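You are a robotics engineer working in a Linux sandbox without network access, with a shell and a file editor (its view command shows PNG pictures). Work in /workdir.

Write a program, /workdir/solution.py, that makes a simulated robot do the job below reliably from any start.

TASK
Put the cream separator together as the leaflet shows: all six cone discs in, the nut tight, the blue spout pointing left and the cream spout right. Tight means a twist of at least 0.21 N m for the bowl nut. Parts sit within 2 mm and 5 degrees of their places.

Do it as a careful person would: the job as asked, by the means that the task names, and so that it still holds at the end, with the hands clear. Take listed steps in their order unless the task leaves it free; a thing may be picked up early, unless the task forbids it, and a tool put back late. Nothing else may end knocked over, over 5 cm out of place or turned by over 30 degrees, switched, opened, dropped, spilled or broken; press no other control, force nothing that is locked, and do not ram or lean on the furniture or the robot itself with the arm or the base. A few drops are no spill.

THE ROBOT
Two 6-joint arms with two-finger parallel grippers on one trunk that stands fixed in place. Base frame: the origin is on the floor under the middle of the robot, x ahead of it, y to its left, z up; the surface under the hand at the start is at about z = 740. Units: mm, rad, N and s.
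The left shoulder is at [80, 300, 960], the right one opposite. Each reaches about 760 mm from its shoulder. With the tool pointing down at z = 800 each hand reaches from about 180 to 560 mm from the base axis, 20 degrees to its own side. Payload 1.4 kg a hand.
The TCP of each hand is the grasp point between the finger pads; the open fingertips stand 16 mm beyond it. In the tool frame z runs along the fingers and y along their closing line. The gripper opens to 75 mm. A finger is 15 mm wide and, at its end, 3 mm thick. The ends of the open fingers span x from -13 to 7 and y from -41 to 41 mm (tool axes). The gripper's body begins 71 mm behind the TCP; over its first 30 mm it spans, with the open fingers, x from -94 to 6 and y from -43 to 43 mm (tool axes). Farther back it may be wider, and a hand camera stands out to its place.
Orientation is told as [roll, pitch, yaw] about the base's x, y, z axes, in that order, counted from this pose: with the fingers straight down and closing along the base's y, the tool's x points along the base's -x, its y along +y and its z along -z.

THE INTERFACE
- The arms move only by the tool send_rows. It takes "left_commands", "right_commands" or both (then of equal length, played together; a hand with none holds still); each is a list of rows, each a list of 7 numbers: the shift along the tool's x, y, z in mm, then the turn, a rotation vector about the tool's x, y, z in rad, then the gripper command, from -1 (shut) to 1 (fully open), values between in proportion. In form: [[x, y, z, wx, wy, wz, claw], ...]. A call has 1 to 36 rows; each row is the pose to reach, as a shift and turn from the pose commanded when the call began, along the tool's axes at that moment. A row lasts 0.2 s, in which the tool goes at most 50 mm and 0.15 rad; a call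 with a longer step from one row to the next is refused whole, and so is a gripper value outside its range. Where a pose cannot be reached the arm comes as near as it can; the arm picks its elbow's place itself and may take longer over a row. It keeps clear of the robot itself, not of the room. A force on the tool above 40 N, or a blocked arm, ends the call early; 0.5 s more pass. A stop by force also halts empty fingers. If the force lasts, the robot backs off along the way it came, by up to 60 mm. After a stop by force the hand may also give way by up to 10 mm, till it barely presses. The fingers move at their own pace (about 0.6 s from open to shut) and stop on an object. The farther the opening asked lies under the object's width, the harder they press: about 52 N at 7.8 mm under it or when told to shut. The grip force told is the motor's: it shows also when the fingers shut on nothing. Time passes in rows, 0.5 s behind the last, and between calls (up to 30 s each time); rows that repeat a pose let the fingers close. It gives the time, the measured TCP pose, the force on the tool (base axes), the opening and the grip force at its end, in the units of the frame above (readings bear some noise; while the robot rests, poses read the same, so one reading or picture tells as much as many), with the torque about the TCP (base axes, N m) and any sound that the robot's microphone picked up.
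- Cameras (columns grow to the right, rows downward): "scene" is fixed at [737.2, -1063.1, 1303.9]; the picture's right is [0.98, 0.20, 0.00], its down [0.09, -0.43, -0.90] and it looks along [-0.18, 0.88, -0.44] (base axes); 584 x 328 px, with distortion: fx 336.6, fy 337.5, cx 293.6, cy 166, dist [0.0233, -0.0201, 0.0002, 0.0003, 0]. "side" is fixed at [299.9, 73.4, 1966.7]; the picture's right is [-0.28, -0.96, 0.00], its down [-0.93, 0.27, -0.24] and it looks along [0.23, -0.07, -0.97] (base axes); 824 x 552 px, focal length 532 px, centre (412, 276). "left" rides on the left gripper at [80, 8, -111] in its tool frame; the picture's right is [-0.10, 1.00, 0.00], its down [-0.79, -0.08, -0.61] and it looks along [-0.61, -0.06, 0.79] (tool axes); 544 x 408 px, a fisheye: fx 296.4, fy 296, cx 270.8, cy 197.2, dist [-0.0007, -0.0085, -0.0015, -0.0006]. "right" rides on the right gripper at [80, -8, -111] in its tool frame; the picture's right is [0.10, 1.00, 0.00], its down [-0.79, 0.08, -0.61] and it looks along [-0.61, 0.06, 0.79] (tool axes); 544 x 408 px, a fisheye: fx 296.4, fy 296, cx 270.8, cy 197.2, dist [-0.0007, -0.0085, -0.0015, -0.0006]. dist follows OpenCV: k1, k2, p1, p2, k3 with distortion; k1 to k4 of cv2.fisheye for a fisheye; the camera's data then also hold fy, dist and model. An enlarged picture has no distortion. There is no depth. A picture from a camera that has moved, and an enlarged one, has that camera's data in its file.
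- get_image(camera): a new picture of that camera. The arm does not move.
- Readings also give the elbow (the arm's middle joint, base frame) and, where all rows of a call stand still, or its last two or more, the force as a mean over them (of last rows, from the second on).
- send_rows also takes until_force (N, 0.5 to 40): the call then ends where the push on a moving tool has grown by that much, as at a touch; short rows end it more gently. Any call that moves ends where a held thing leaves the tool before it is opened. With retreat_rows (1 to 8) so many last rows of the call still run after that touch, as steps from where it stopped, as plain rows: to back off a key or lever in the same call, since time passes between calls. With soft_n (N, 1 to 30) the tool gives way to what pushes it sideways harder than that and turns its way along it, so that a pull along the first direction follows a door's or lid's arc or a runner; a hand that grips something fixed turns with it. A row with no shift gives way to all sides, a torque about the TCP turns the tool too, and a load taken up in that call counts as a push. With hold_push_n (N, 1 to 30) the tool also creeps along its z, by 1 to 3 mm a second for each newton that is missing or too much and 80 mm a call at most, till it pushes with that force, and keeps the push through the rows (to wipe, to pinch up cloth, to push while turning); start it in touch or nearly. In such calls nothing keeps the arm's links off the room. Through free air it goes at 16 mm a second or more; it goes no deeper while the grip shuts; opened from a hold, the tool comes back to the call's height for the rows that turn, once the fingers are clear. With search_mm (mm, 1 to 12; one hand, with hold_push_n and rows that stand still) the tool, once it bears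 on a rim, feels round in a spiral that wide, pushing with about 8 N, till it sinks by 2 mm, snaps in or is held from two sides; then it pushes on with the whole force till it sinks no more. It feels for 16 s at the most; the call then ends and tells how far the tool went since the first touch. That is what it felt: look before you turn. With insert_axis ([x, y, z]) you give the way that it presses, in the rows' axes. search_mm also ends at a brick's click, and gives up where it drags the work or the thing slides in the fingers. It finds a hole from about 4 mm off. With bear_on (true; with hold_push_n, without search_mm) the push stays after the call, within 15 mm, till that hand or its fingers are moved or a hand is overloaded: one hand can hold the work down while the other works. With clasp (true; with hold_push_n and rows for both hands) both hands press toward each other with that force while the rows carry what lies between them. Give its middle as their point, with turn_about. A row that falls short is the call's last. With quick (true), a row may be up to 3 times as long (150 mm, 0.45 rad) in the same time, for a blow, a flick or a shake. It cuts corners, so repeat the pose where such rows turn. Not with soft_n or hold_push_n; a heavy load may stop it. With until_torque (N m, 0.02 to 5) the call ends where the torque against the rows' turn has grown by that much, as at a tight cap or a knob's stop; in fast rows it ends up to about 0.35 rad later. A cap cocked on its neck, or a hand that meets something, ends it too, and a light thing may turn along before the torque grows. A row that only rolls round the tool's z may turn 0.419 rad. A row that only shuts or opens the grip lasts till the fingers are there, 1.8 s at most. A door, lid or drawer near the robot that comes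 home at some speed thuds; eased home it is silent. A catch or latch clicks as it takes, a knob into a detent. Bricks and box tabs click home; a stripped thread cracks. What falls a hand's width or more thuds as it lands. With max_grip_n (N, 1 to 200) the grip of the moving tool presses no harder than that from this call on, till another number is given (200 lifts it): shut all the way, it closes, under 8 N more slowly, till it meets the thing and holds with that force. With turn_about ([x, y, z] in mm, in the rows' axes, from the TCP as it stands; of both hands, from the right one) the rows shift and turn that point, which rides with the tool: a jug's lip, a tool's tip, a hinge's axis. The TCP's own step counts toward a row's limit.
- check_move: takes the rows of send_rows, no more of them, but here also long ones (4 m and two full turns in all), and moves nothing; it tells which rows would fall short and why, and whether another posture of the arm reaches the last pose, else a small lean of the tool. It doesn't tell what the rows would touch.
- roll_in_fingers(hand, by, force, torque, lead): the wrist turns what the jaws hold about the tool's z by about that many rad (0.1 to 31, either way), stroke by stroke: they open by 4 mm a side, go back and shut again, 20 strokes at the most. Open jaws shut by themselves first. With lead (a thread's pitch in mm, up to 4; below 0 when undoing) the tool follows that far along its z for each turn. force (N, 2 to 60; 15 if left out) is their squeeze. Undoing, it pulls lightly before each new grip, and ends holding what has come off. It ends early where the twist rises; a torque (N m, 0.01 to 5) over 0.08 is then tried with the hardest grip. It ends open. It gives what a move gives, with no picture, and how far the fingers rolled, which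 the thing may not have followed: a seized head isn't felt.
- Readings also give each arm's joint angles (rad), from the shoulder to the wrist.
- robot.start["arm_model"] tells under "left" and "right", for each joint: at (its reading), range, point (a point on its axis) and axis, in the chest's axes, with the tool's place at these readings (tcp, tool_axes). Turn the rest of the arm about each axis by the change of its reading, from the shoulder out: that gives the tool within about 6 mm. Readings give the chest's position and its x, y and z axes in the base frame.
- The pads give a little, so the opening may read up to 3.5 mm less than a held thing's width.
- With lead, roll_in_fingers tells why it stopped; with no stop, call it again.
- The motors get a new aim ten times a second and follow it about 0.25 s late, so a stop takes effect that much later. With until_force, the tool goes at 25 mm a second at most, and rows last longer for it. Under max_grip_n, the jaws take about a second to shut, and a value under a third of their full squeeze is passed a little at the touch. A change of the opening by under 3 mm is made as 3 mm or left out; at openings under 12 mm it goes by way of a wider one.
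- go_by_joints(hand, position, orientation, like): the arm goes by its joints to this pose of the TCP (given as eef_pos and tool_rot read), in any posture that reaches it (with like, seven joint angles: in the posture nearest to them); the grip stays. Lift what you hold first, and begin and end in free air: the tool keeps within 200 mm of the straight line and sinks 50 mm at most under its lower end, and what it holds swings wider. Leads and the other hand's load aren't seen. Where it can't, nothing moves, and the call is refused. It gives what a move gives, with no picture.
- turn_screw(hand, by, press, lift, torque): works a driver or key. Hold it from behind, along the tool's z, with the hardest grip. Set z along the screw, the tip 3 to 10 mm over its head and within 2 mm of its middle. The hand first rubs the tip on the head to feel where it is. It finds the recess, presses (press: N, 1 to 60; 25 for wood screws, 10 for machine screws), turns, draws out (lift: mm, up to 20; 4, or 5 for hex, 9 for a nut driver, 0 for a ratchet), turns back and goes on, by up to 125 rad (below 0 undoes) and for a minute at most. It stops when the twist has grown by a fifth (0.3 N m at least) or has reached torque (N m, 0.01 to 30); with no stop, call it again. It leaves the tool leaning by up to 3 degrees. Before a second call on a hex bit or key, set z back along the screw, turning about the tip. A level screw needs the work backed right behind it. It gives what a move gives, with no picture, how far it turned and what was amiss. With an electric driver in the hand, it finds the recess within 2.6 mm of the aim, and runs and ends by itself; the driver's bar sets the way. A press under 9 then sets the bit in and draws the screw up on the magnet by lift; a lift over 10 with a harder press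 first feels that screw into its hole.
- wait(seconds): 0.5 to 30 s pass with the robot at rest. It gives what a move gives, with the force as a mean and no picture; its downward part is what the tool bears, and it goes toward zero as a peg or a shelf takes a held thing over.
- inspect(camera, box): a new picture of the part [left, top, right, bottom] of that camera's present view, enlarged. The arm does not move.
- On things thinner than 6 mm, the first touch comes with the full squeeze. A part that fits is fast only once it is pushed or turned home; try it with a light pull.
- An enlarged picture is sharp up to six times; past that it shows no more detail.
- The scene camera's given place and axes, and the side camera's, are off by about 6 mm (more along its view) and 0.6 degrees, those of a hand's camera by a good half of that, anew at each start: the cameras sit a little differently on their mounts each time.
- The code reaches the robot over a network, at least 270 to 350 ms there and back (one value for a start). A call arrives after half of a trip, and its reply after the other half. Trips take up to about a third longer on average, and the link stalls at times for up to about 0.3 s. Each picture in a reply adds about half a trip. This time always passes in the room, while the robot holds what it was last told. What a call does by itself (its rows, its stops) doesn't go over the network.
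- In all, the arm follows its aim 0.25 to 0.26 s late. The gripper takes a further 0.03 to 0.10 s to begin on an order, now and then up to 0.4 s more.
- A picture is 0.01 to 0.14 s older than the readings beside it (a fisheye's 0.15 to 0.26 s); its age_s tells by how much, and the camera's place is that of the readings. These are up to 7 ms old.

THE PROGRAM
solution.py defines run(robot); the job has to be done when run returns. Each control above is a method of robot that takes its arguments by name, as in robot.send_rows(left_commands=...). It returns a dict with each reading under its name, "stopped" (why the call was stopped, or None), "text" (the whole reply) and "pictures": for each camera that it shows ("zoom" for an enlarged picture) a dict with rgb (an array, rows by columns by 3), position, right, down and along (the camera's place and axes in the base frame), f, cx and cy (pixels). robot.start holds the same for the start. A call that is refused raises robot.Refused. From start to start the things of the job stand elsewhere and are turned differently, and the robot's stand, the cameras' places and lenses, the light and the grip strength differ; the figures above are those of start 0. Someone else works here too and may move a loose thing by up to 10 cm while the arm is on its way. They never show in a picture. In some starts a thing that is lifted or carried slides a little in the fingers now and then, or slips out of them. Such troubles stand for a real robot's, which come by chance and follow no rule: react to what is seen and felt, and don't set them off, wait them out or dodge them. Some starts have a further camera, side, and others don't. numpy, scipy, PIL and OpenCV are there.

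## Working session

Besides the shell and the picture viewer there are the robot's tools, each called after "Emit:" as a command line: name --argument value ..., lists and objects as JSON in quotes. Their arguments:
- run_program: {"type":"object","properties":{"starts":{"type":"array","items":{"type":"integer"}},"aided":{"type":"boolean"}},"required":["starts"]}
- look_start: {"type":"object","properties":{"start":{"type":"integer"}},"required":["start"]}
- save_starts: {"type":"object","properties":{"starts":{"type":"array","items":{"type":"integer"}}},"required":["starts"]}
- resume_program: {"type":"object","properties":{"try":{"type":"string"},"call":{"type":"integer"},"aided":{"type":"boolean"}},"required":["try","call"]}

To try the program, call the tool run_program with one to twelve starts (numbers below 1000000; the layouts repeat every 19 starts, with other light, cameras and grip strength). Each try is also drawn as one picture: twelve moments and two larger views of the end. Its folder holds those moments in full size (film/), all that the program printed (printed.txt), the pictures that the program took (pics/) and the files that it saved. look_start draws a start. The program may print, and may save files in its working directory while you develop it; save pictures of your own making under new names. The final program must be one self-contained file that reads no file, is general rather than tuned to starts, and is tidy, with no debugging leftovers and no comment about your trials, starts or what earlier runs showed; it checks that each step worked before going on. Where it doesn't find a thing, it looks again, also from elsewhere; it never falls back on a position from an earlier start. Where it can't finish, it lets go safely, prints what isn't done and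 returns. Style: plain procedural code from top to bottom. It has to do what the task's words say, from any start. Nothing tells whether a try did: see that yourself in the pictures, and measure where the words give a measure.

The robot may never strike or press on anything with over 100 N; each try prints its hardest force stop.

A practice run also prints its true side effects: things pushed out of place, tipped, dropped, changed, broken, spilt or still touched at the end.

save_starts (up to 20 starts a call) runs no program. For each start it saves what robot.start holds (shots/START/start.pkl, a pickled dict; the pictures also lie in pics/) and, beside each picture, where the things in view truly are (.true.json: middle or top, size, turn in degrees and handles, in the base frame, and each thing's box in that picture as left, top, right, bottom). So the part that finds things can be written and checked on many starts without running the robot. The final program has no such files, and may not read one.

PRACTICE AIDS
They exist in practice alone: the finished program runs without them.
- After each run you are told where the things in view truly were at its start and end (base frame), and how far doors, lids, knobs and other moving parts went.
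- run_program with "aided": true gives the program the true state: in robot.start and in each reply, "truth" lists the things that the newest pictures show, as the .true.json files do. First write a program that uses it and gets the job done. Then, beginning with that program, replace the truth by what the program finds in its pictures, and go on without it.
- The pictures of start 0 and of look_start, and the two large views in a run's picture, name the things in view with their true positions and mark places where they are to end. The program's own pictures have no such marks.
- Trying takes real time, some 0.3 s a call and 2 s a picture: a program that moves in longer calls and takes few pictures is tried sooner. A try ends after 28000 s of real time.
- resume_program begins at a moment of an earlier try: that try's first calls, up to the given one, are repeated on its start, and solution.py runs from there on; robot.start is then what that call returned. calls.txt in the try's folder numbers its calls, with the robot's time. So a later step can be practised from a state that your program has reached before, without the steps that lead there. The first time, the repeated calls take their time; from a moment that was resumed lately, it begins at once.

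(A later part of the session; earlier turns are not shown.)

```bash
cd /workdir && cat src/04_arm.py src/05_belief.py src/06_seeing.py
```

```text
# ---------------------------------------------------------------- the arms' geometry

UPPER_ARM, FOREARM, FOREARM_BEND = 264.0, np.hypot(60, 245), np.arctan2(-60, 245)
WRIST_TO_TCP = np.array([44, 0, 166.3])
CAMERA_ON_HAND = np.array([80.3, 8, -110.8])
JOINT_LOW = np.array([-2.5, -1.53, 0.04, -1.53, -1.53, -2.05])
JOINT_HIGH = np.array([2.5, 2.05, 3.05, 1.53, 1.53, 2.05])


def shoulder(hand):
    return np.array([60, 300 * SIDE[hand], 960])


def forward(joints):
    """The tool's pose, counted from the shoulder."""
    heading, lift, elbow, pitch, yaw, roll = joints
    swing = spin(2, heading)
    wrist = spin(1, lift + elbow + pitch)
    place = [20, 0, 0] + spin(1, lift)[:, 2] * UPPER_ARM + spin(1, lift + elbow) @ [-60, 0, 245] + wrist[:, 2] * 74
    axes = swing @ wrist @ spin(0, yaw) @ spin(2, roll)
    return pose(swing @ place + axes @ WRIST_TO_TCP, axes)


def backward(T):
    """The joints for tool poses counted from the shoulder, and how far the arm could still stretch."""
    x, y, z = np.moveaxis(T[..., :3, 3] - T[..., :3, :3] @ WRIST_TO_TCP, -1, 0)
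    heading = np.arctan2(y, x)
    M = spin(2, -heading) @ T[..., :3, :3]
    pitch = np.arctan2(M[..., 0, 2], M[..., 2, 2]) % (2 * np.pi)
    out, up = np.hypot(x, y) - 20 - 74 * np.sin(pitch), z - 74 * np.cos(pitch)
    span = np.hypot(out, up)
    bend = np.arccos(np.clip((span ** 2 - UPPER_ARM ** 2 - FOREARM ** 2) / (2 * UPPER_ARM * FOREARM), -1, 1))
    lift = np.arctan2(out, up) - np.arctan2(FOREARM * np.sin(bend), UPPER_ARM + FOREARM * np.cos(bend))
    elbow = bend - FOREARM_BEND
    joints = [heading, lift, elbow, pitch - lift - elbow, -np.arcsin(np.clip(M[..., 1, 2], -1, 1)),
              np.arctan2(M[..., 1, 0], M[..., 1, 1])]
    return np.stack(joints, -1), UPPER_ARM + FOREARM - span


# ---------------------------------------------------------------- what is believed
# One Kalman filter holds all that is uncertain, six numbers to a slot: each arm's joint offsets, the seat of its
# shoulder and of its camera, its play at the last few pictures, and the pose of each part.

SLOTS, PLAY_SLOTS = 38, 8
SHOULDER_DROOP = -0.9 * DEG
world = SimpleNamespace()


def new_slot():
    world.used += 1
    return world.used - 1


def reset_slot(slot, spread, axes=np.eye(6)):
    span = slice(6 * slot, 6 * slot + 6)
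    world.mean[slot] = 0
    world.cov[span] = world.cov[:, span] = 0
    world.cov[span, span] = axes @ np.diag(np.square(spread)) @ axes.T
    return slot


def spread_of(across, up, lean, yaw=0.0):
    return [across, across, up, lean * DEG, lean * DEG, yaw * DEG]


def start_belief(robot):
    world.robot, world.used, world.parts, world.arms = robot, 0, {}, {}
    world.mean, world.cov = np.zeros((SLOTS, 6)), np.zeros((6 * SLOTS, 6 * SLOTS))
    world.slots = {name: new_slot() for name in ['base', *ORDER]}
    for hand in SIDE:
        world.arms[hand] = SimpleNamespace(
            offsets=reset_slot(new_slot(), np.array([0.7, 0.8, 0.8, 2.4, 1.6, 2.5]) * DEG),
            seat=reset_slot(new_slot(), spread_of(1.2, 1.2, 0.45)), lens=new_slot(),
            plays=[new_slot() for _ in range(PLAY_SLOTS)], moved=True, grip=1.0, sag=np.zeros(6))
    note(robot.start)
    for hand, arm in world.arms.items():
        arm.aim, arm.mount = arm.read, inverse(arm.read) @ camera_pose(robot.start['pictures'][hand])
        arm.home, arm.home_joints = arm.read[:3, 3], arm.joints
        arm.bias = arm.read[:3, :3] @ (CAMERA_ON_HAND * [1, SIDE[hand], 1] - arm.mount[:3, 3])
        arm.mount[:3, 3] = CAMERA_ON_HAND * [1, SIDE[hand], 1]
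        reset_slot(arm.lens, [2, 2, 4.5, 0.3 * DEG, 0.3 * DEG, 0.3 * DEG], np.kron(np.eye(2), arm.mount[:3, :3]))
        world.mean[arm.seat] = np.r_[-arm.bias, 0, SHOULDER_DROOP, 0]


def note(reply):
    """Keeps the readings of a reply."""
    for hand, arm in world.arms.items():
        axes = Rotation.from_euler('xyz', reply[hand + '_tool_rot']).as_matrix() @ DOWN
        arm.read = pose(reply[hand + '_eef_pos'], axes)
        arm.joints = backward(shifted(arm.read, -shoulder(hand)))[0]
        arm.opening, arm.force = reply[hand + '_grip_width'], np.array(reply[hand + '_ft_force'])
        arm.torque = np.array(reply[hand + '_ft_torque'])
    return reply


def stance():
    return {hand: (arm.joints, arm.plays[0]) for hand, arm in world.arms.items()}


def seat_pose(hand):
    """The shoulder's pose, such that the TCP read true at the start, where the arm was zeroed."""
    arm = world.arms[hand]
    seat = nudged(pose(arm.home), world.mean[arm.seat])
    return seat @ pose(-forward(arm.home_joints + world.mean[arm.offsets])[:3, 3])


def tool_pose(hand, then=None):
    """Where the tool truly is (or was, in an earlier stance)."""
    arm, (joints, play) = world.arms[hand], (then or stance())[hand]
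    return nudged(seat_pose(hand) @ forward(joints + world.mean[arm.offsets]), world.mean[play])


def joints_for(hand, T):
    """What the joints read when the tool is truly at T, and how far the arm could still stretch."""
    arm = world.arms[hand]
    joints, slack = backward(inverse(seat_pose(hand)) @ nudged(T, -world.mean[arm.plays[0]]))
    return joints - world.mean[arm.offsets], slack


def lens_pose(hand):
    arm = world.arms[hand]
    return nudged(arm.mount, world.mean[arm.lens])


def eye_pose(picture):
    return tool_pose(picture['hand'], picture['stance']) @ lens_pose(picture['hand'])


def believe(name, on, T, spread):
    """From now on the part is at T on the bench (None), in a hand or on the base."""
    axes = np.kron(np.eye(2), T[:3, :3] if on in SIDE else np.eye(3))
    world.parts[name] = SimpleNamespace(kind=kind_of(name), on=on, T=T, slot=reset_slot(world.slots[name], spread, axes))


def loosen(name, spread):
    """Allows for a part having shifted that much since it was last seen."""
    part = world.parts[name]
    axes, span = np.kron(np.eye(2), part.T[:3, :3]), slice(6 * part.slot, 6 * part.slot + 6)
    world.cov[span, span] += axes @ np.diag(np.square(spread)) @ axes.T


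def local_pose(name):
    part = world.parts[name]
    return nudged(part.T, world.mean[part.slot])


def part_pose(name, then=None):
    on = world.parts[name].on
    return (np.eye(4) if on is None else tool_pose(on, then) if on in SIDE else part_pose(on, then)) @ local_pose(name)


def slots_of(name, then):
    if name is None:
        return set()
    if name in SIDE:
        return {world.arms[name].offsets, world.arms[name].seat, then[name][1]}
    return {world.parts[name].slot} | slots_of(world.parts[name].on, then)


def linearise(predict, slots):
    """A predicted pose, its covariance with the whole state, and its own."""
    T, slope = predict(), np.zeros((6, 6 * SLOTS))
    for slot in slots:
        for k in range(6):
            world.mean[slot, k] += 1e-5
            slope[:, 6 * slot + k] = difference(predict(), T) / 1e-5
            world.mean[slot, k] -= 1e-5
    shared = world.cov @ slope.T
    return T, shared, slope @ shared


def learn(shared, prior, change, information):
    """Takes in that a predicted pose is better off by `change`, known with that information."""
    gain = np.linalg.solve(prior, shared.T).T
    world.mean += (gain @ change).reshape(-1, 6)
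    world.cov -= gain @ (prior - np.linalg.inv(np.linalg.inv(prior) + information)) @ gain.T


# ---------------------------------------------------------------- seeing

def take_picture(hand, box=None):
    """A picture from the hand, taken again if the arm had not yet come to rest."""
    arm = world.arms[hand]
    if arm.moved:
        arm.plays, arm.moved = arm.plays[-1:] + arm.plays[:-1], False
        reset_slot(arm.plays[0], spread_of(1.2, 1, 0.17, 0.17))
    for _ in range(3):
        if box is None:
            picture = world.robot.get_image(camera=hand)['pictures'][hand]
        else:
            picture = world.robot.inspect(camera=hand, box=[int(v) for v in box])['pictures']['zoom']
        if np.linalg.norm((arm.read @ arm.mount)[:3, 3] - arm.bias - picture['position']) < 1:
            break
        note(world.robot.wait(seconds=0.5))
    return dict(picture, hand=hand, stance=stance(), opening=arm.opening)


def mask_hand(picture, fingers=True):
    """Marks the pixels that the hand's own body, and its fingers, leave free."""
    rows, columns = picture['rgb'].shape[:2]
    free = np.zeros((rows, columns), np.uint8)
    free[2:-2, 2:-2] = 1
    shapes = [np.array([(9, -130, -60), (9, 130, -60), (60, 130, -100), (60, -130, -100)], float)]
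    if fingers:
        finger = np.vstack([FINGER_OUTER[::-1], FINGER_INNER, [(-58, 0, -62), (7, 0, -66)]])
        shapes += [(finger + [0, picture['opening'] / 2, 0]) * [1, sign, 1] for sign in (1, -1)]
    for corners in shapes:
        line = np.vstack([np.linspace(a, b, 12) for a, b in zip(corners, np.roll(corners, -1, 0))])
        pixels = project(picture, carry_points(inverse(lens_pose(picture['hand'])), line))
        cv2.fillPoly(free, [np.round(np.clip(pixels, -20000, 20000)).astype(np.int32)], 0)
    if picture.get('model') == 'fisheye':
        y, x = np.mgrid[:rows, :columns]
        free[np.hypot(x - picture['cx'], y - picture['cy']) > 1.04 * picture['f']] = 0
    margin = 2 * int(2.5 + picture['f'] / 200) + 1
    picture['free'] = cv2.erode(free, np.ones((margin, margin), np.uint8)) > 0
    find_edges(picture)
    return picture


def refine(picture, T, expected, prior, edges):
    """Slides a pose onto the nearest edges: the pose, the information in them, and the share of them that fit."""
    stiffness = np.linalg.inv(prior)
    for half in (5, 4, 3, 3):
        pixels, normals, weights, moves = drawn(picture, T, edges)
        if len(pixels) < 12:
            return T, np.zeros((6, 6)), 0.0
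        offsets, clear = edge_offsets(picture, pixels, normals, half)
        across, step = np.einsum('ni,nik->nk', normals, moves), np.zeros(6)
        for _ in range(4):
            trust = weights * clear / (1 + ((offsets - across @ step) / (half / 5)) ** 2)
            trust *= min(1, 40 / weights.sum()) / 0.35 ** 2
            information = (across * trust[:, None]).T @ across
            step = np.linalg.solve(information + stiffness,
                                   across.T @ (trust * offsets) - stiffness @ difference(T, expected))
        T = nudged(T, step)
    fitting = np.minimum(1, 1.5 * clear) * np.exp(-0.5 * ((offsets - across @ step) / 0.9) ** 2)
    return T, information, fitting @ weights / (weights.sum() + 3)


def match(picture, expected, prior, edges_at):
    """The pose near the expected one (both in the camera's frame) that fits the picture best."""
    root = np.linalg.cholesky(prior)
    pixels, normals, weights, moves = drawn(picture, expected, edges_at(expected, 7))
    if len(pixels) < 10:
        return expected, np.zeros((6, 6)), 0.0
    results = []
    for change in search(picture, pixels, normals, weights, moves @ root):
        T = nudged(expected, root @ change)
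        results.append(refine(picture, T, expected, prior, edges_at(T, 3.5)))
    return max(results, key=lambda r: r[2] - 0.004 * np.sum(np.linalg.solve(root, difference(r[0], expected)) ** 2))


def blockers_of(name, picture):
    """The solids of other parts that may stand between the camera and this one."""
    eye = eye_pose(picture)[:3, 3]
    sight = carry_points(part_pose(name, picture['stance']), [0, 0, HEIGHT[world.parts[name].kind] / 2]) - eye
    found = []
    for other, part in world.parts.items():
        T = part_pose(other, picture['stance'])
        offset = T[:3, 3] - eye
        along = np.clip(offset @ sight / (sight @ sight), 0, 1)
        size = RADIUS[world.parts[name].kind] + RADIUS[part.kind] + HEIGHT[part.kind] + 75 * part.kind.endswith('spout')
        if other != name and np.linalg.norm(offset - along * sight) < size + 20:
            found += solids(part.kind, T)
    return found


def observe(picture, name, need=0.5):
    """The share of a part's outline that shows near its believed place; if that is enough, learns from it."""
    if 'free' not in picture:
        mask_hand(picture)
    hand, then, kind = picture['hand'], picture['stance'], world.parts[name].kind
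    expected, shared, prior = linearise(lambda: inverse(eye_pose(picture)) @ part_pose(name, then),
                                        slots_of(name, then) | slots_of(hand, then) | {world.arms[hand].lens})
    sight = np.r_[expected[:3, 3], 0, 0, 0]
    prior = prior + np.diag(np.square([0.1] * 3 + [0.25 * DEG] * 3)) + np.outer(sight, sight) * 0.003 ** 2
    back = inverse(eye_pose(picture))
    blockers = [(shape, back @ T) for shape, T in blockers_of(name, picture)]

    def edges_at(T, pixels):
        return part_edges(kind, T, np.zeros(3), pixels * np.linalg.norm(T[:3, 3]) / picture['f'], blockers)

    T, information, fit = match(picture, expected, prior, edges_at)
    if fit >= need:
        learn(shared, prior, difference(T, expected), information)
    return fit


def observe_fingers(picture):
    """Finds the fingers in a picture, which tells how the camera sits on the hand."""
    hand, picture = picture['hand'], mask_hand(dict(picture), fingers=False)
    expected, shared, prior = linearise(lambda: inverse(lens_pose(hand)), [world.arms[hand].lens])
    prior = prior + np.diag(np.square([0.15] * 3 + [0.1 * DEG] * 3))
    edges = finger_edges(picture['opening'])
    T, information, fit = match(picture, expected, prior, lambda *_: edges)
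    if fit >= 0.45:
        learn(shared, prior, difference(T, expected), information)


def zoom_box(hand, names, margin=12):
    """The square of the hand camera's view that holds these parts."""
    picture = world.robot.start['pictures'][hand]
    back = inverse(tool_pose(hand) @ lens_pose(hand))
    pixels = [project(picture, carry_points(T, circle(r, z, 12)))
              for name in names for shape, T in solids(kind_of(name), back @ part_pose(name))
              for r, z, weight in SECTION[shape] if weight and (shape != 'base' or z > 100)]
    pixels = np.clip(np.vstack(pixels), 0, [544, 300])
    low, high = pixels.min(0), pixels.max(0)
    half = np.clip((high - low).max() / 2 + margin, 55, 200)
    middle = np.clip((low + high) / 2, half, [544 - half, 408 - half])
    return np.r_[middle - half, middle + half]
```

```bash
cd /workdir && cat src/07_finding.py src/08_moving.py src/09_room.py
```

```text
# ---------------------------------------------------------------- finding the parts

GRID_STEP, TILE = 5.0, 20
GRID = np.stack(np.meshgrid(np.arange(300, 900, GRID_STEP), np.arange(-800, 700, GRID_STEP), indexing='ij'), -1)
BOARD_TOP, PEG_REST = TABLE + 8, TABLE + 20
ON_BOARD = ['necked disc', 'ring', *DISCS]
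BY_SIZE = ['can', 'cream spout', 'milk spout', 'chamber', 'hood', 'float', *ON_BOARD, 'nut']

# Brightness, redness and blueness against the bench's wood, as logarithms.
STEEL, BRASS = (-0.18, -0.09, 0.09), (-0.43, 0.13, -0.54)
COLOUR = {'ring': (-0.7, 0.04, -0.04), 'necked disc': BRASS, 'nut': BRASS, 'milk spout': (-0.42, -0.31, 0.41),
          'cream spout': (0.21, -0.08, -0.02), 'float': (-0.03, 0.36, -0.67)}


def pixels_of(picture, points):
    """Whole pixels of points in the camera's frame; those outside the view land on its masked border."""
    pixels = project(picture, points) * (points[..., 2:] > 5) + 0.5
    return np.clip(pixels, 0, np.array(picture['free'].shape[::-1]) - 1).astype(np.int32)


def ground_point(picture, pixel, height):
    """Where the line of sight through a pixel of a wide picture meets a level plane."""
    off = (np.array(pixel) - [picture['cx'], picture['cy']]) / picture['f']
    angle, eye = np.linalg.norm(off) + 1e-9, eye_pose(picture)
    sight = eye[:3, :3] @ np.r_[off * np.sin(angle) / angle, np.cos(angle)]
    return eye[:3, 3] + sight * (height - eye[2, 3]) / min(sight[2], -1e-3)


def unclaimed(picture):
    """The pixels that neither the hand nor a known part covers."""
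    free, back = np.ones(picture['free'].shape, np.uint8), inverse(eye_pose(picture))
    for name, part in world.parts.items():
        for shape, T in solids(part.kind, back @ part_pose(name, picture['stance'])):
            rings = [carry_points(T, circle(r, z, 16)) for r, z, _ in SECTION[shape]]
            if min(ring[:, 2].min() for ring in rings) > 5:
                for pair in zip(rings, rings[1:]):
                    outline = np.clip(project(picture, np.vstack(pair)), -5000, 5000).round().astype(np.int32)
                    cv2.fillConvexPoly(free, cv2.convexHull(outline), 0)
    return picture['free'] & (cv2.erode(free, np.ones((7, 7), np.uint8)) > 0)


def outline_scores(picture, free, T, edges, offsets):
    """For a body at T, shifted by each of the offsets: how well its edges show, and the share of them in view."""
    back = inverse(eye_pose(picture))
    points, directions = carry_points(back @ T, edges[0]), edges[1] @ (back @ T)[:3, :3].T
    along = project(picture, points + 0.05 * directions) - project(picture, points)
    direction = np.round(np.arctan2(-along[:, 0], along[:, 1]) * BINS / np.pi).astype(np.int32) % BINS
    x, y = np.moveaxis(pixels_of(picture, (points + (offsets @ back[:3, :3].T)[:, None]).astype(np.float32)), -1, 0)
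    nearness = min(1, 450 / np.linalg.norm(carry_points(back, T[:3, 3]))) ** 2
    shown, weights = free[y, x], nearness * edges[2] / (edges[2].sum() + 2)
    return np.array([(edge_level(picture, 2)[1][direction, y + 1, x + 1] * shown) @ weights, shown @ weights])


def scan(pictures, kind, rest):
    """How well the outline of a part in its resting pose shows in the pictures, for each place on the bench."""
    total = np.zeros((2, *GRID.shape[:2]))
    offsets = np.pad((GRID[:TILE, :TILE] - GRID[:TILE, :TILE].mean((0, 1))).reshape(-1, 2), ((0, 0), (0, 1)))
    for picture in pictures:
        eye, free, found = eye_pose(picture), unclaimed(picture), np.zeros_like(total)
        for i, j in np.ndindex(len(GRID) // TILE, GRID.shape[1] // TILE):
            rows, columns = slice(i * TILE, (i + 1) * TILE), slice(j * TILE, (j + 1) * TILE)
            T = shifted(rest, [*GRID[rows, columns].mean((0, 1)), 0])
            middle = carry_points(inverse(eye), T[:3, 3])
            distance = np.linalg.norm(middle)
            if middle[2] > 0.4 * distance and distance < 850:
                edges = turned_edges(kind, carry_points(inverse(T), eye[:3, 3]), 7 * distance / picture['f'])
                found[:, rows, columns] = outline_scores(picture, free, T, edges, offsets).reshape(2, TILE, TILE)
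        total += found + [cv2.dilate(layer, np.ones((3, 3))) for layer in found]
    return total[0] / (total[1] + 0.8)


def colour_of(picture, name):
    """A part's colour against the bench's wood; None if it is hidden."""
    back = inverse(eye_pose(picture))
    T, section = back @ part_pose(name, picture['stance']), SECTION[kind_of(name)]
    points = np.vstack([circle(r, z, 16) for r, z, _ in (section + np.roll(section, -1, 0)) / 2])
    points = points + 0.004 * (inverse(T)[:3, 3] - points)
    points = carry_points(T, points[~hidden(points, inverse(T)[:3, 3], section)])
    for shape, place in blockers_of(name, picture):
        local = inverse(back @ place)
        points = points[~hidden(carry_points(local, points), local[:3, 3], SECTION[shape])]
    bench = carry_points(back, np.insert(GRID[20:90:4, 40:260:4].reshape(-1, 2), 2, TABLE, 1))
    colours = []
    for x, y in (pixels_of(picture, points).T, pixels_of(picture, bench).T):
        if picture['free'][y, x].sum() < 10:
            return None
        colours.append(np.log(np.median(picture['rgb'][y, x][picture['free'][y, x]], 0) + 3))
    red, green, blue = colours[0] - colours[1]
    return np.array([green, red - green, blue - green])


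def has_its_colour(pictures, name):
    colours = [c for c in (colour_of(picture, name) for picture in pictures) if c is not None]
    return bool(colours) and (np.abs(np.median(colours, 0) - COLOUR.get(name, STEEL)) < [0.55, 0.2, 0.3]).all()


def tube_yaw(pictures, name):
    """The way a spout's tube points, judged by its outline in the pictures."""
    yaws, scores = np.arange(0, 360, 2) * DEG, []
    eyes = [eye_pose(picture)[:3, 3] for picture in pictures]
    for T in part_pose(name) @ pose(axes=spin(2, yaws)):
        sums = np.zeros(2)
        for picture, eye in zip(pictures, eyes):
            points, directions, weights = turned_edges('tube', carry_points(inverse(T @ TUBE), eye), 6)
            weights *= ~hidden(carry_points(TUBE, points), carry_points(inverse(T), eye), SECTION[name])
            sums += outline_scores(picture, picture['free'], T @ TUBE, (points, directions, weights), np.zeros((1, 3)))[:, 0]
        scores.append(sums[0] / (sums[1] + 0.5))
    return yaws[np.argmax(scores)]


def borne_out(pictures, name):
    """Whether a part shows clearly at its believed place; if not, it is forgotten and nothing is learnt."""
    kept = world.mean.copy(), world.cov.copy()
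    place = part_pose(name)[:3, 3]
    nearest = sorted(pictures, key=lambda picture: np.linalg.norm(eye_pose(picture)[:3, 3] - place))
    fits = sorted(observe(picture, name) for picture in nearest)
    if fits[-1] > 0.56 and fits[-2] > 0.45:
        return True
    world.mean, world.cov = kept
    del world.parts[name]
    return False


def find_base(pictures):
    """Looks for the separator's red base."""
    patches = []
    for picture in pictures:
        red, green, blue = np.moveaxis(cv2.blur(picture['rgb'], (3, 3)) + 3.0, -1, 0)
        mask = picture['free'] & (red > 1.9 * green) & (blue > 0.62 * green)
        _, _, sizes, middles = cv2.connectedComponentsWithStats(mask.astype(np.uint8))
        for size, middle in zip(sizes[1:, 4], middles[1:]):
            place = ground_point(picture, middle, TABLE + 45)
            if size > 250 and 350 < place[0] < 900 and abs(place[1]) < 500:
                patches.append((size, *place[:2]))
    places = np.array(sorted(patches, reverse=True)).reshape(-1, 3)[:, 1:]
    for place in [np.median(places[:5], 0), *places[:4]] if len(places) else []:
        believe('base', None, pose([*place, TABLE]), spread_of(30, 0.5, 0.2))
        if borne_out(pictures, 'base'):
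            return True
    return False


def find_parts(pictures, names):
    """Looks all over the bench for these parts, which are of one kind."""
    kind, names = kind_of(names[0]), list(names)
    for height in (PEG_REST, TABLE, BOARD_TOP) if names[0] in ON_BOARD else (TABLE, BOARD_TOP):
        scores = scan(pictures, kind, pose([0, 0, height]))
        for name, part in world.parts.items():
            scores[np.linalg.norm(GRID - part_pose(name)[:2, 3], axis=2) < RADIUS[kind] + RADIUS[part.kind] - 25] = 0
        for _ in range(len(names) + 5):
            best = np.unravel_index(np.argmax(scores), scores.shape)
            if scores[best] < 0.08:
                break
            scores[np.linalg.norm(GRID - GRID[best], axis=2) < 0.5 * RADIUS[kind] + 10] = 0
            name, T = names[0], pose([*GRID[best], height])
            believe(name, None, T, spread_of(4, 0.5, 0.3))
            if not has_its_colour(pictures, name):
                del world.parts[name]
                continue
            if kind.endswith('spout'):
                believe(name, None, T @ pose(axes=spin(2, tube_yaw(pictures, name))), spread_of(4, 0.5, 0.3, 3))
            if borne_out(pictures, name):
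                names.pop(0)
                if not names:
                    return


def find_missing(pictures):
    for kind in dict.fromkeys(map(kind_of, BY_SIZE)):
        names = [name for name in BY_SIZE if kind_of(name) == kind and name not in world.parts]
        if names:
            find_parts(pictures, names)


# ---------------------------------------------------------------- moving

DEAD_BAND = np.array([0.15, 0.38, 0.29, 0.28, 0.22, 0.21]) * DEG
STIFFNESS = np.array([80, 80, 80, 10, 10, 10]) * 1000.0
WEIGHT = {'ring': 0, 'disc': 0.15, 'necked disc': 0.3, 'hood': 1.8, 'nut': 0.3, 'milk spout': 1.3, 'cream spout': 1.1,
          'chamber': 1.2, 'float': 0.2, 'can': 2.0}


def held_by(hand):
    return next((name for name, part in world.parts.items() if part.on == hand), None)


def send(hand, aims, opening=None, **options):
    """Sends the poses to aim at in one call, and keeps track of the last one."""
    arm = world.arms[hand]
    if opening is not None:
        arm.grip = float(np.clip(opening / 37.5 - 1, -1, 1))
    steps = [inverse(arm.aim) @ T for T in aims]
    rows = [[*map(float, T[:3, 3]), *map(float, turn_vector(T[:3, :3])), arm.grip] for T in steps]
    reply = note(world.robot.send_rows(**{hand + '_commands': rows}, **options))
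    arm.aim, arm.moved = arm.read if reply['stopped'] else aims[-1], True
    return reply


def anchor(hand):
    """Tells the arm, in free air, to be where it is, so that its aim is known exactly."""
    arm = world.arms[hand]
    arm.aim, arm.sag, arm.moved = arm.read, np.zeros(6), True
    angles = Rotation.from_matrix(arm.aim[:3, :3] @ DOWN).as_euler('xyz')
    note(world.robot.go_by_joints(hand=hand, position=arm.aim[:3, 3].tolist(), orientation=angles.tolist()))


def between(start, end, step, swing=0.11):
    change = difference(end, start)
    count = int(np.ceil(max(np.linalg.norm(change[:3]) / step, np.linalg.norm(change[3:]) / swing, 1e-6)))
    return [nudged(start, change * k / count) for k in range(1, count + 1)]


def strain(joints, point, force):
    """How far ahead of the joints their aims must lie for a point of the tool to exert this force."""
    here = carry_points(forward(joints), point)
    return np.array([(carry_points(forward(joints + 1e-4 * e), point) - here) @ force / 1e-4 for e in np.eye(6)]) / STIFFNESS


def follow(hand, path, forces=None, opening=None, **options):
    """Takes the tool through true poses, one to a row, leading each joint by its friction and its load."""
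    arm, name, aims = world.arms[hand], held_by(hand), []
    point = carry_points(local_pose(name), [0, 0, HEIGHT[world.parts[name].kind] / 2]) if name else np.zeros(3)
    lift = np.array([0, 0, WEIGHT[world.parts[name].kind] if name else 0])
    reached = arm.joints
    for k, T in enumerate(path):
        joints = joints_for(hand, T)[0]
        led = joints + DEAD_BAND * np.clip((joints - reached) / (0.08 * DEG), -1, 1)
        reached = np.clip(reached, led - DEAD_BAND, led + DEAD_BAND)
        led += arm.sag + strain(joints, point, lift if forces is None else lift + forces[k])
        aims += between(aims[-1] if aims else arm.aim, shifted(forward(led), shoulder(hand)), 48, 0.145)
    for first in range(0, len(aims), 32):
        piece = aims[first:first + 32]
        if send(hand, piece + piece[-1:] * (3 if first + 32 >= len(aims) else 0), opening, **options)['stopped']:
            return False
    return True


def eased(start, end, step):
    """The poses from start to end, one to a row, with a gentle start and a gentle stop."""
    change = difference(end, start)
    length = max(np.linalg.norm(change[:3]) / step, np.linalg.norm(change[3:]) / 0.13)
    t = np.linspace(0, 1, int(1.9 * length) + 5)[1:]
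    return [nudged(start, change * share) for share in t ** 3 * (10 - 15 * t + 6 * t * t)]


def move(hand, *stops, step=44, free=True, **options):
    """Takes the tool through true poses along straight lines."""
    arm, path = world.arms[hand], [tool_pose(hand)]
    for stop in stops:
        path += eased(path[-1], stop, step)
    done = follow(hand, path[1:], **options)
    if done and free:
        arm.sag = np.clip(arm.sag + 0.25 * (joints_for(hand, stops[-1])[0] - arm.joints), -2 * DEG, 2 * DEG)
    return done


def settle(hand, T, within=1.2, tries=3):
    for _ in range(tries):
        error = difference(T, tool_pose(hand))
        if np.linalg.norm(error[:3] * [1, 1, 0.6]) < within and np.linalg.norm(error[3:]) < 0.7 * DEG:
            break
        move(hand, T, step=10)


def set_grip(hand, opening, force=200):
    arm = world.arms[hand]
    send(hand, [arm.aim] * (6 if force < 200 else 3), opening, max_grip_n=force)
    return arm.opening


# ---------------------------------------------------------------- room to move
# The hand and what it holds are covered with balls (x, y, z, radius); all else is turned shapes.

FAR, CELL = 80.0, 0.5


def distance_map(section):
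    """The distance to a turned shape, by height and radius."""
    outside = np.ones((int((190 + 2 * FAR) / CELL), int((90 + FAR) / CELL)), np.uint8)
    cv2.fillPoly(outside, [np.round((section[:, :2] + [0, FAR]) / CELL).astype(np.int32)], 0)
    return cv2.distanceTransform(outside, cv2.DIST_L2, cv2.DIST_MASK_PRECISE) * CELL


DISTANCE = {shape: distance_map(section) for shape, section in SECTION.items()}


def hand_balls(hand, opening):
    """The balls round the fingertips, and those round the rest of the hand."""
    z = np.array([14, 7, 0, -7, -14, -23, -33, -44, -56])
    half = np.interp(-z, -FINGER_OUTER[:, 2], FINGER_OUTER[:, 1]) / 2
    front = np.interp(-z, [-15, 3, 24, 62], [-4.6, -19.5, -32.2, -58]) + 0.7 * half
    back = 6.7 - 0.7 * half
    fingers = np.vstack([np.c_[x, sign * (opening / 2 + half), z, half]
                         for x in (front, (front + back) / 2, back) for sign in (1, -1)])
    body = [(x, y, depth, 6) for x in (0, -30, -60, -88) for y in (-37, -18, 0, 18, 37) for depth in (-72, -95)]
    camera = [(x, y * SIDE[hand], depth, 0) for x in (80, 108) for y in (-3, 8, 19) for depth in (-106, -128)]
    wrist = [(60, 0, -125, 14), (30, 0, -130, 14), (-44, 0, -125, 32), (-44, 0, -160, 34), (-95, 0, -180, 42),
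             (-44, 0, -200, 42), (-44, 0, -240, 42)]
    return fingers[fingers[:, 2] > -15], np.vstack([fingers[fingers[:, 2] <= -15], body, camera, wrist])


def part_balls(kind, T):
    rings = [carry_points(place, circle(r, z, int(r / 2.5) + 1)) for shape, place in solids(kind, T)
             for r, z, _ in np.vstack([SECTION[shape], (SECTION[shape][1:] + SECTION[shape][:-1]) / 2])]
    points = np.vstack(rings)
    points = points[np.unique(np.round(points / 12), axis=0, return_index=True)[1]]
    return np.c_[points, np.full(len(points), 2)]


def note_fixtures():
    """Takes from the first look where the pegs and the crank stand, and which part of the bench is known to be there."""
    base = part_pose('base')[:3, 3]
    world.fixtures = [('crank', pose(base + [0, 0, 29], spin(1, np.pi / 2)))]
    pegs = {name: np.r_[part_pose(name)[:2, 3], TABLE] for name in ON_BOARD
            if name in world.parts and part_pose(name)[2, 3] > BOARD_TOP + 6}
    for name, place in pegs.items():
        world.fixtures += [('board', pose(place)), ('peg', pose(place))]
        if name == 'ring' and len(pegs) > 1:
            way = sorted((other - place for other in pegs.values()), key=np.linalg.norm)[1]
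            for angle in np.arctan2(way[1], way[0]) + np.arange(4) * np.pi / 2:
                world.fixtures.append(('bar', pose(place + [0, 0, 16], spin(2, angle) @ spin(1, np.pi / 2))))
    feet = [carry_points(part_pose(name), circle(RADIUS[part.kind], 0, 12)) for name, part in world.parts.items()]
    world.bench = cv2.convexHull(np.vstack(feet)[:, :2].astype(np.float32))


def obstacles(*without):
    return world.fixtures + [solid for name, part in world.parts.items() if part.on not in SIDE and name not in without
                             for solid in solids(part.kind, part_pose(name))]


def gap(poses, balls, things, walls=True):
    """For each pose, how near the balls come to the things, and to the bench and the leaflet behind the base."""
    points = carry_points(poses, balls[:, :3]).astype(np.float32)
    least = np.full(points.shape[:-1], FAR, np.float32)
    if not points.size:
        return least.min(-1)
    if walls:
        base = part_pose('base')[:3, 3]
        leaflet = np.maximum(base[0] + 195 - points[..., 0], base[1] + 80 - points[..., 1])
        least = np.minimum(least, np.minimum(points[..., 2] - TABLE, leaflet))
    low, high = points.reshape(-1, 3).min(0), points.reshape(-1, 3).max(0)
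    for shape, T in things:
        middle = carry_points(T, [0, 0, HEIGHT[shape] / 2])
        if np.linalg.norm(middle - np.clip(middle, low, high)) < np.hypot(RADIUS[shape], HEIGHT[shape] / 2) + 60:
            x, y, z = np.moveaxis((points - T[:3, 3].astype(np.float32)) @ T[:3, :3].astype(np.float32), -1, 0)
            rows, columns = DISTANCE[shape].shape
            at = np.clip((z + FAR) / CELL, 0, rows - 1), np.minimum(np.sqrt(x * x + y * y) / CELL, columns - 1)
            least = np.minimum(least, DISTANCE[shape][at[0].astype(np.int32), at[1].astype(np.int32)])
    return (least - balls[:, 3]).min(-1)


def reach_margin(hand, tools):
    """How far within the arm's reach and its joints' ranges these poses lie, on a scale like that of the gaps."""
    joints, slack = joints_for(hand, tools)
    return np.minimum((slack - 4) / 2, 60 * (np.minimum(joints - JOINT_LOW, JOINT_HIGH - joints).min(-1) - 0.02))


def drawn_in(hand, T, least=0):
    """T, brought toward the shoulder by that much at least, and as far as the arm's reach demands."""
    way = (shoulder(hand) - T[:3, 3]) * [1, 1, 0]
    tries = shifted(T, np.arange(least, 300, 10)[:, None] * way / np.linalg.norm(way))
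    return tries[np.argmax(joints_for(hand, tries)[1] > 6)]


def route(hand, goal, opening):
    """The stops on the way to a pose that best keeps the hand and its load off all things, and within reach."""
    start, name, things = tool_pose(hand), held_by(hand), obstacles()
    balls = np.vstack(hand_balls(hand, opening))
    if name:
        balls = np.vstack([balls, part_balls(kind_of(name), local_pose(name))])
    ways = [[goal]]
    for height in np.arange(min(start[2, 3], goal[2, 3]) + 30, 1140, 40):
        for pull in (0, 90):
            stops = [drawn_in(hand, raised(T, max(0, height - T[2, 3])), pull) for T in (start, goal)]
            ways.append([T for T, end in zip(stops, (start, goal)) if not np.allclose(T, end)] + [goal])
    best, least = None, np.inf
    for way in ways:
        poses = np.array([T for a, b in zip([start] + way, way) for T in between(a, b, 15, 0.1)])
        cost = len(poses) + 5 * len(way) + 30 * np.sum(np.maximum(0, -reach_margin(hand, poses)))
        if cost < least:
            room = gap(poses, balls, things)
            cost += np.sum(np.maximum(0, 30 - room) ** 2 / 25 + 50 * np.maximum(0, 7 - room))
        if cost < least:
            best, least = way, cost
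    return best


def travel(hand, goal, opening=None):
    return move(hand, *route(hand, goal, world.arms[hand].opening if opening is None else opening), opening=opening)
```

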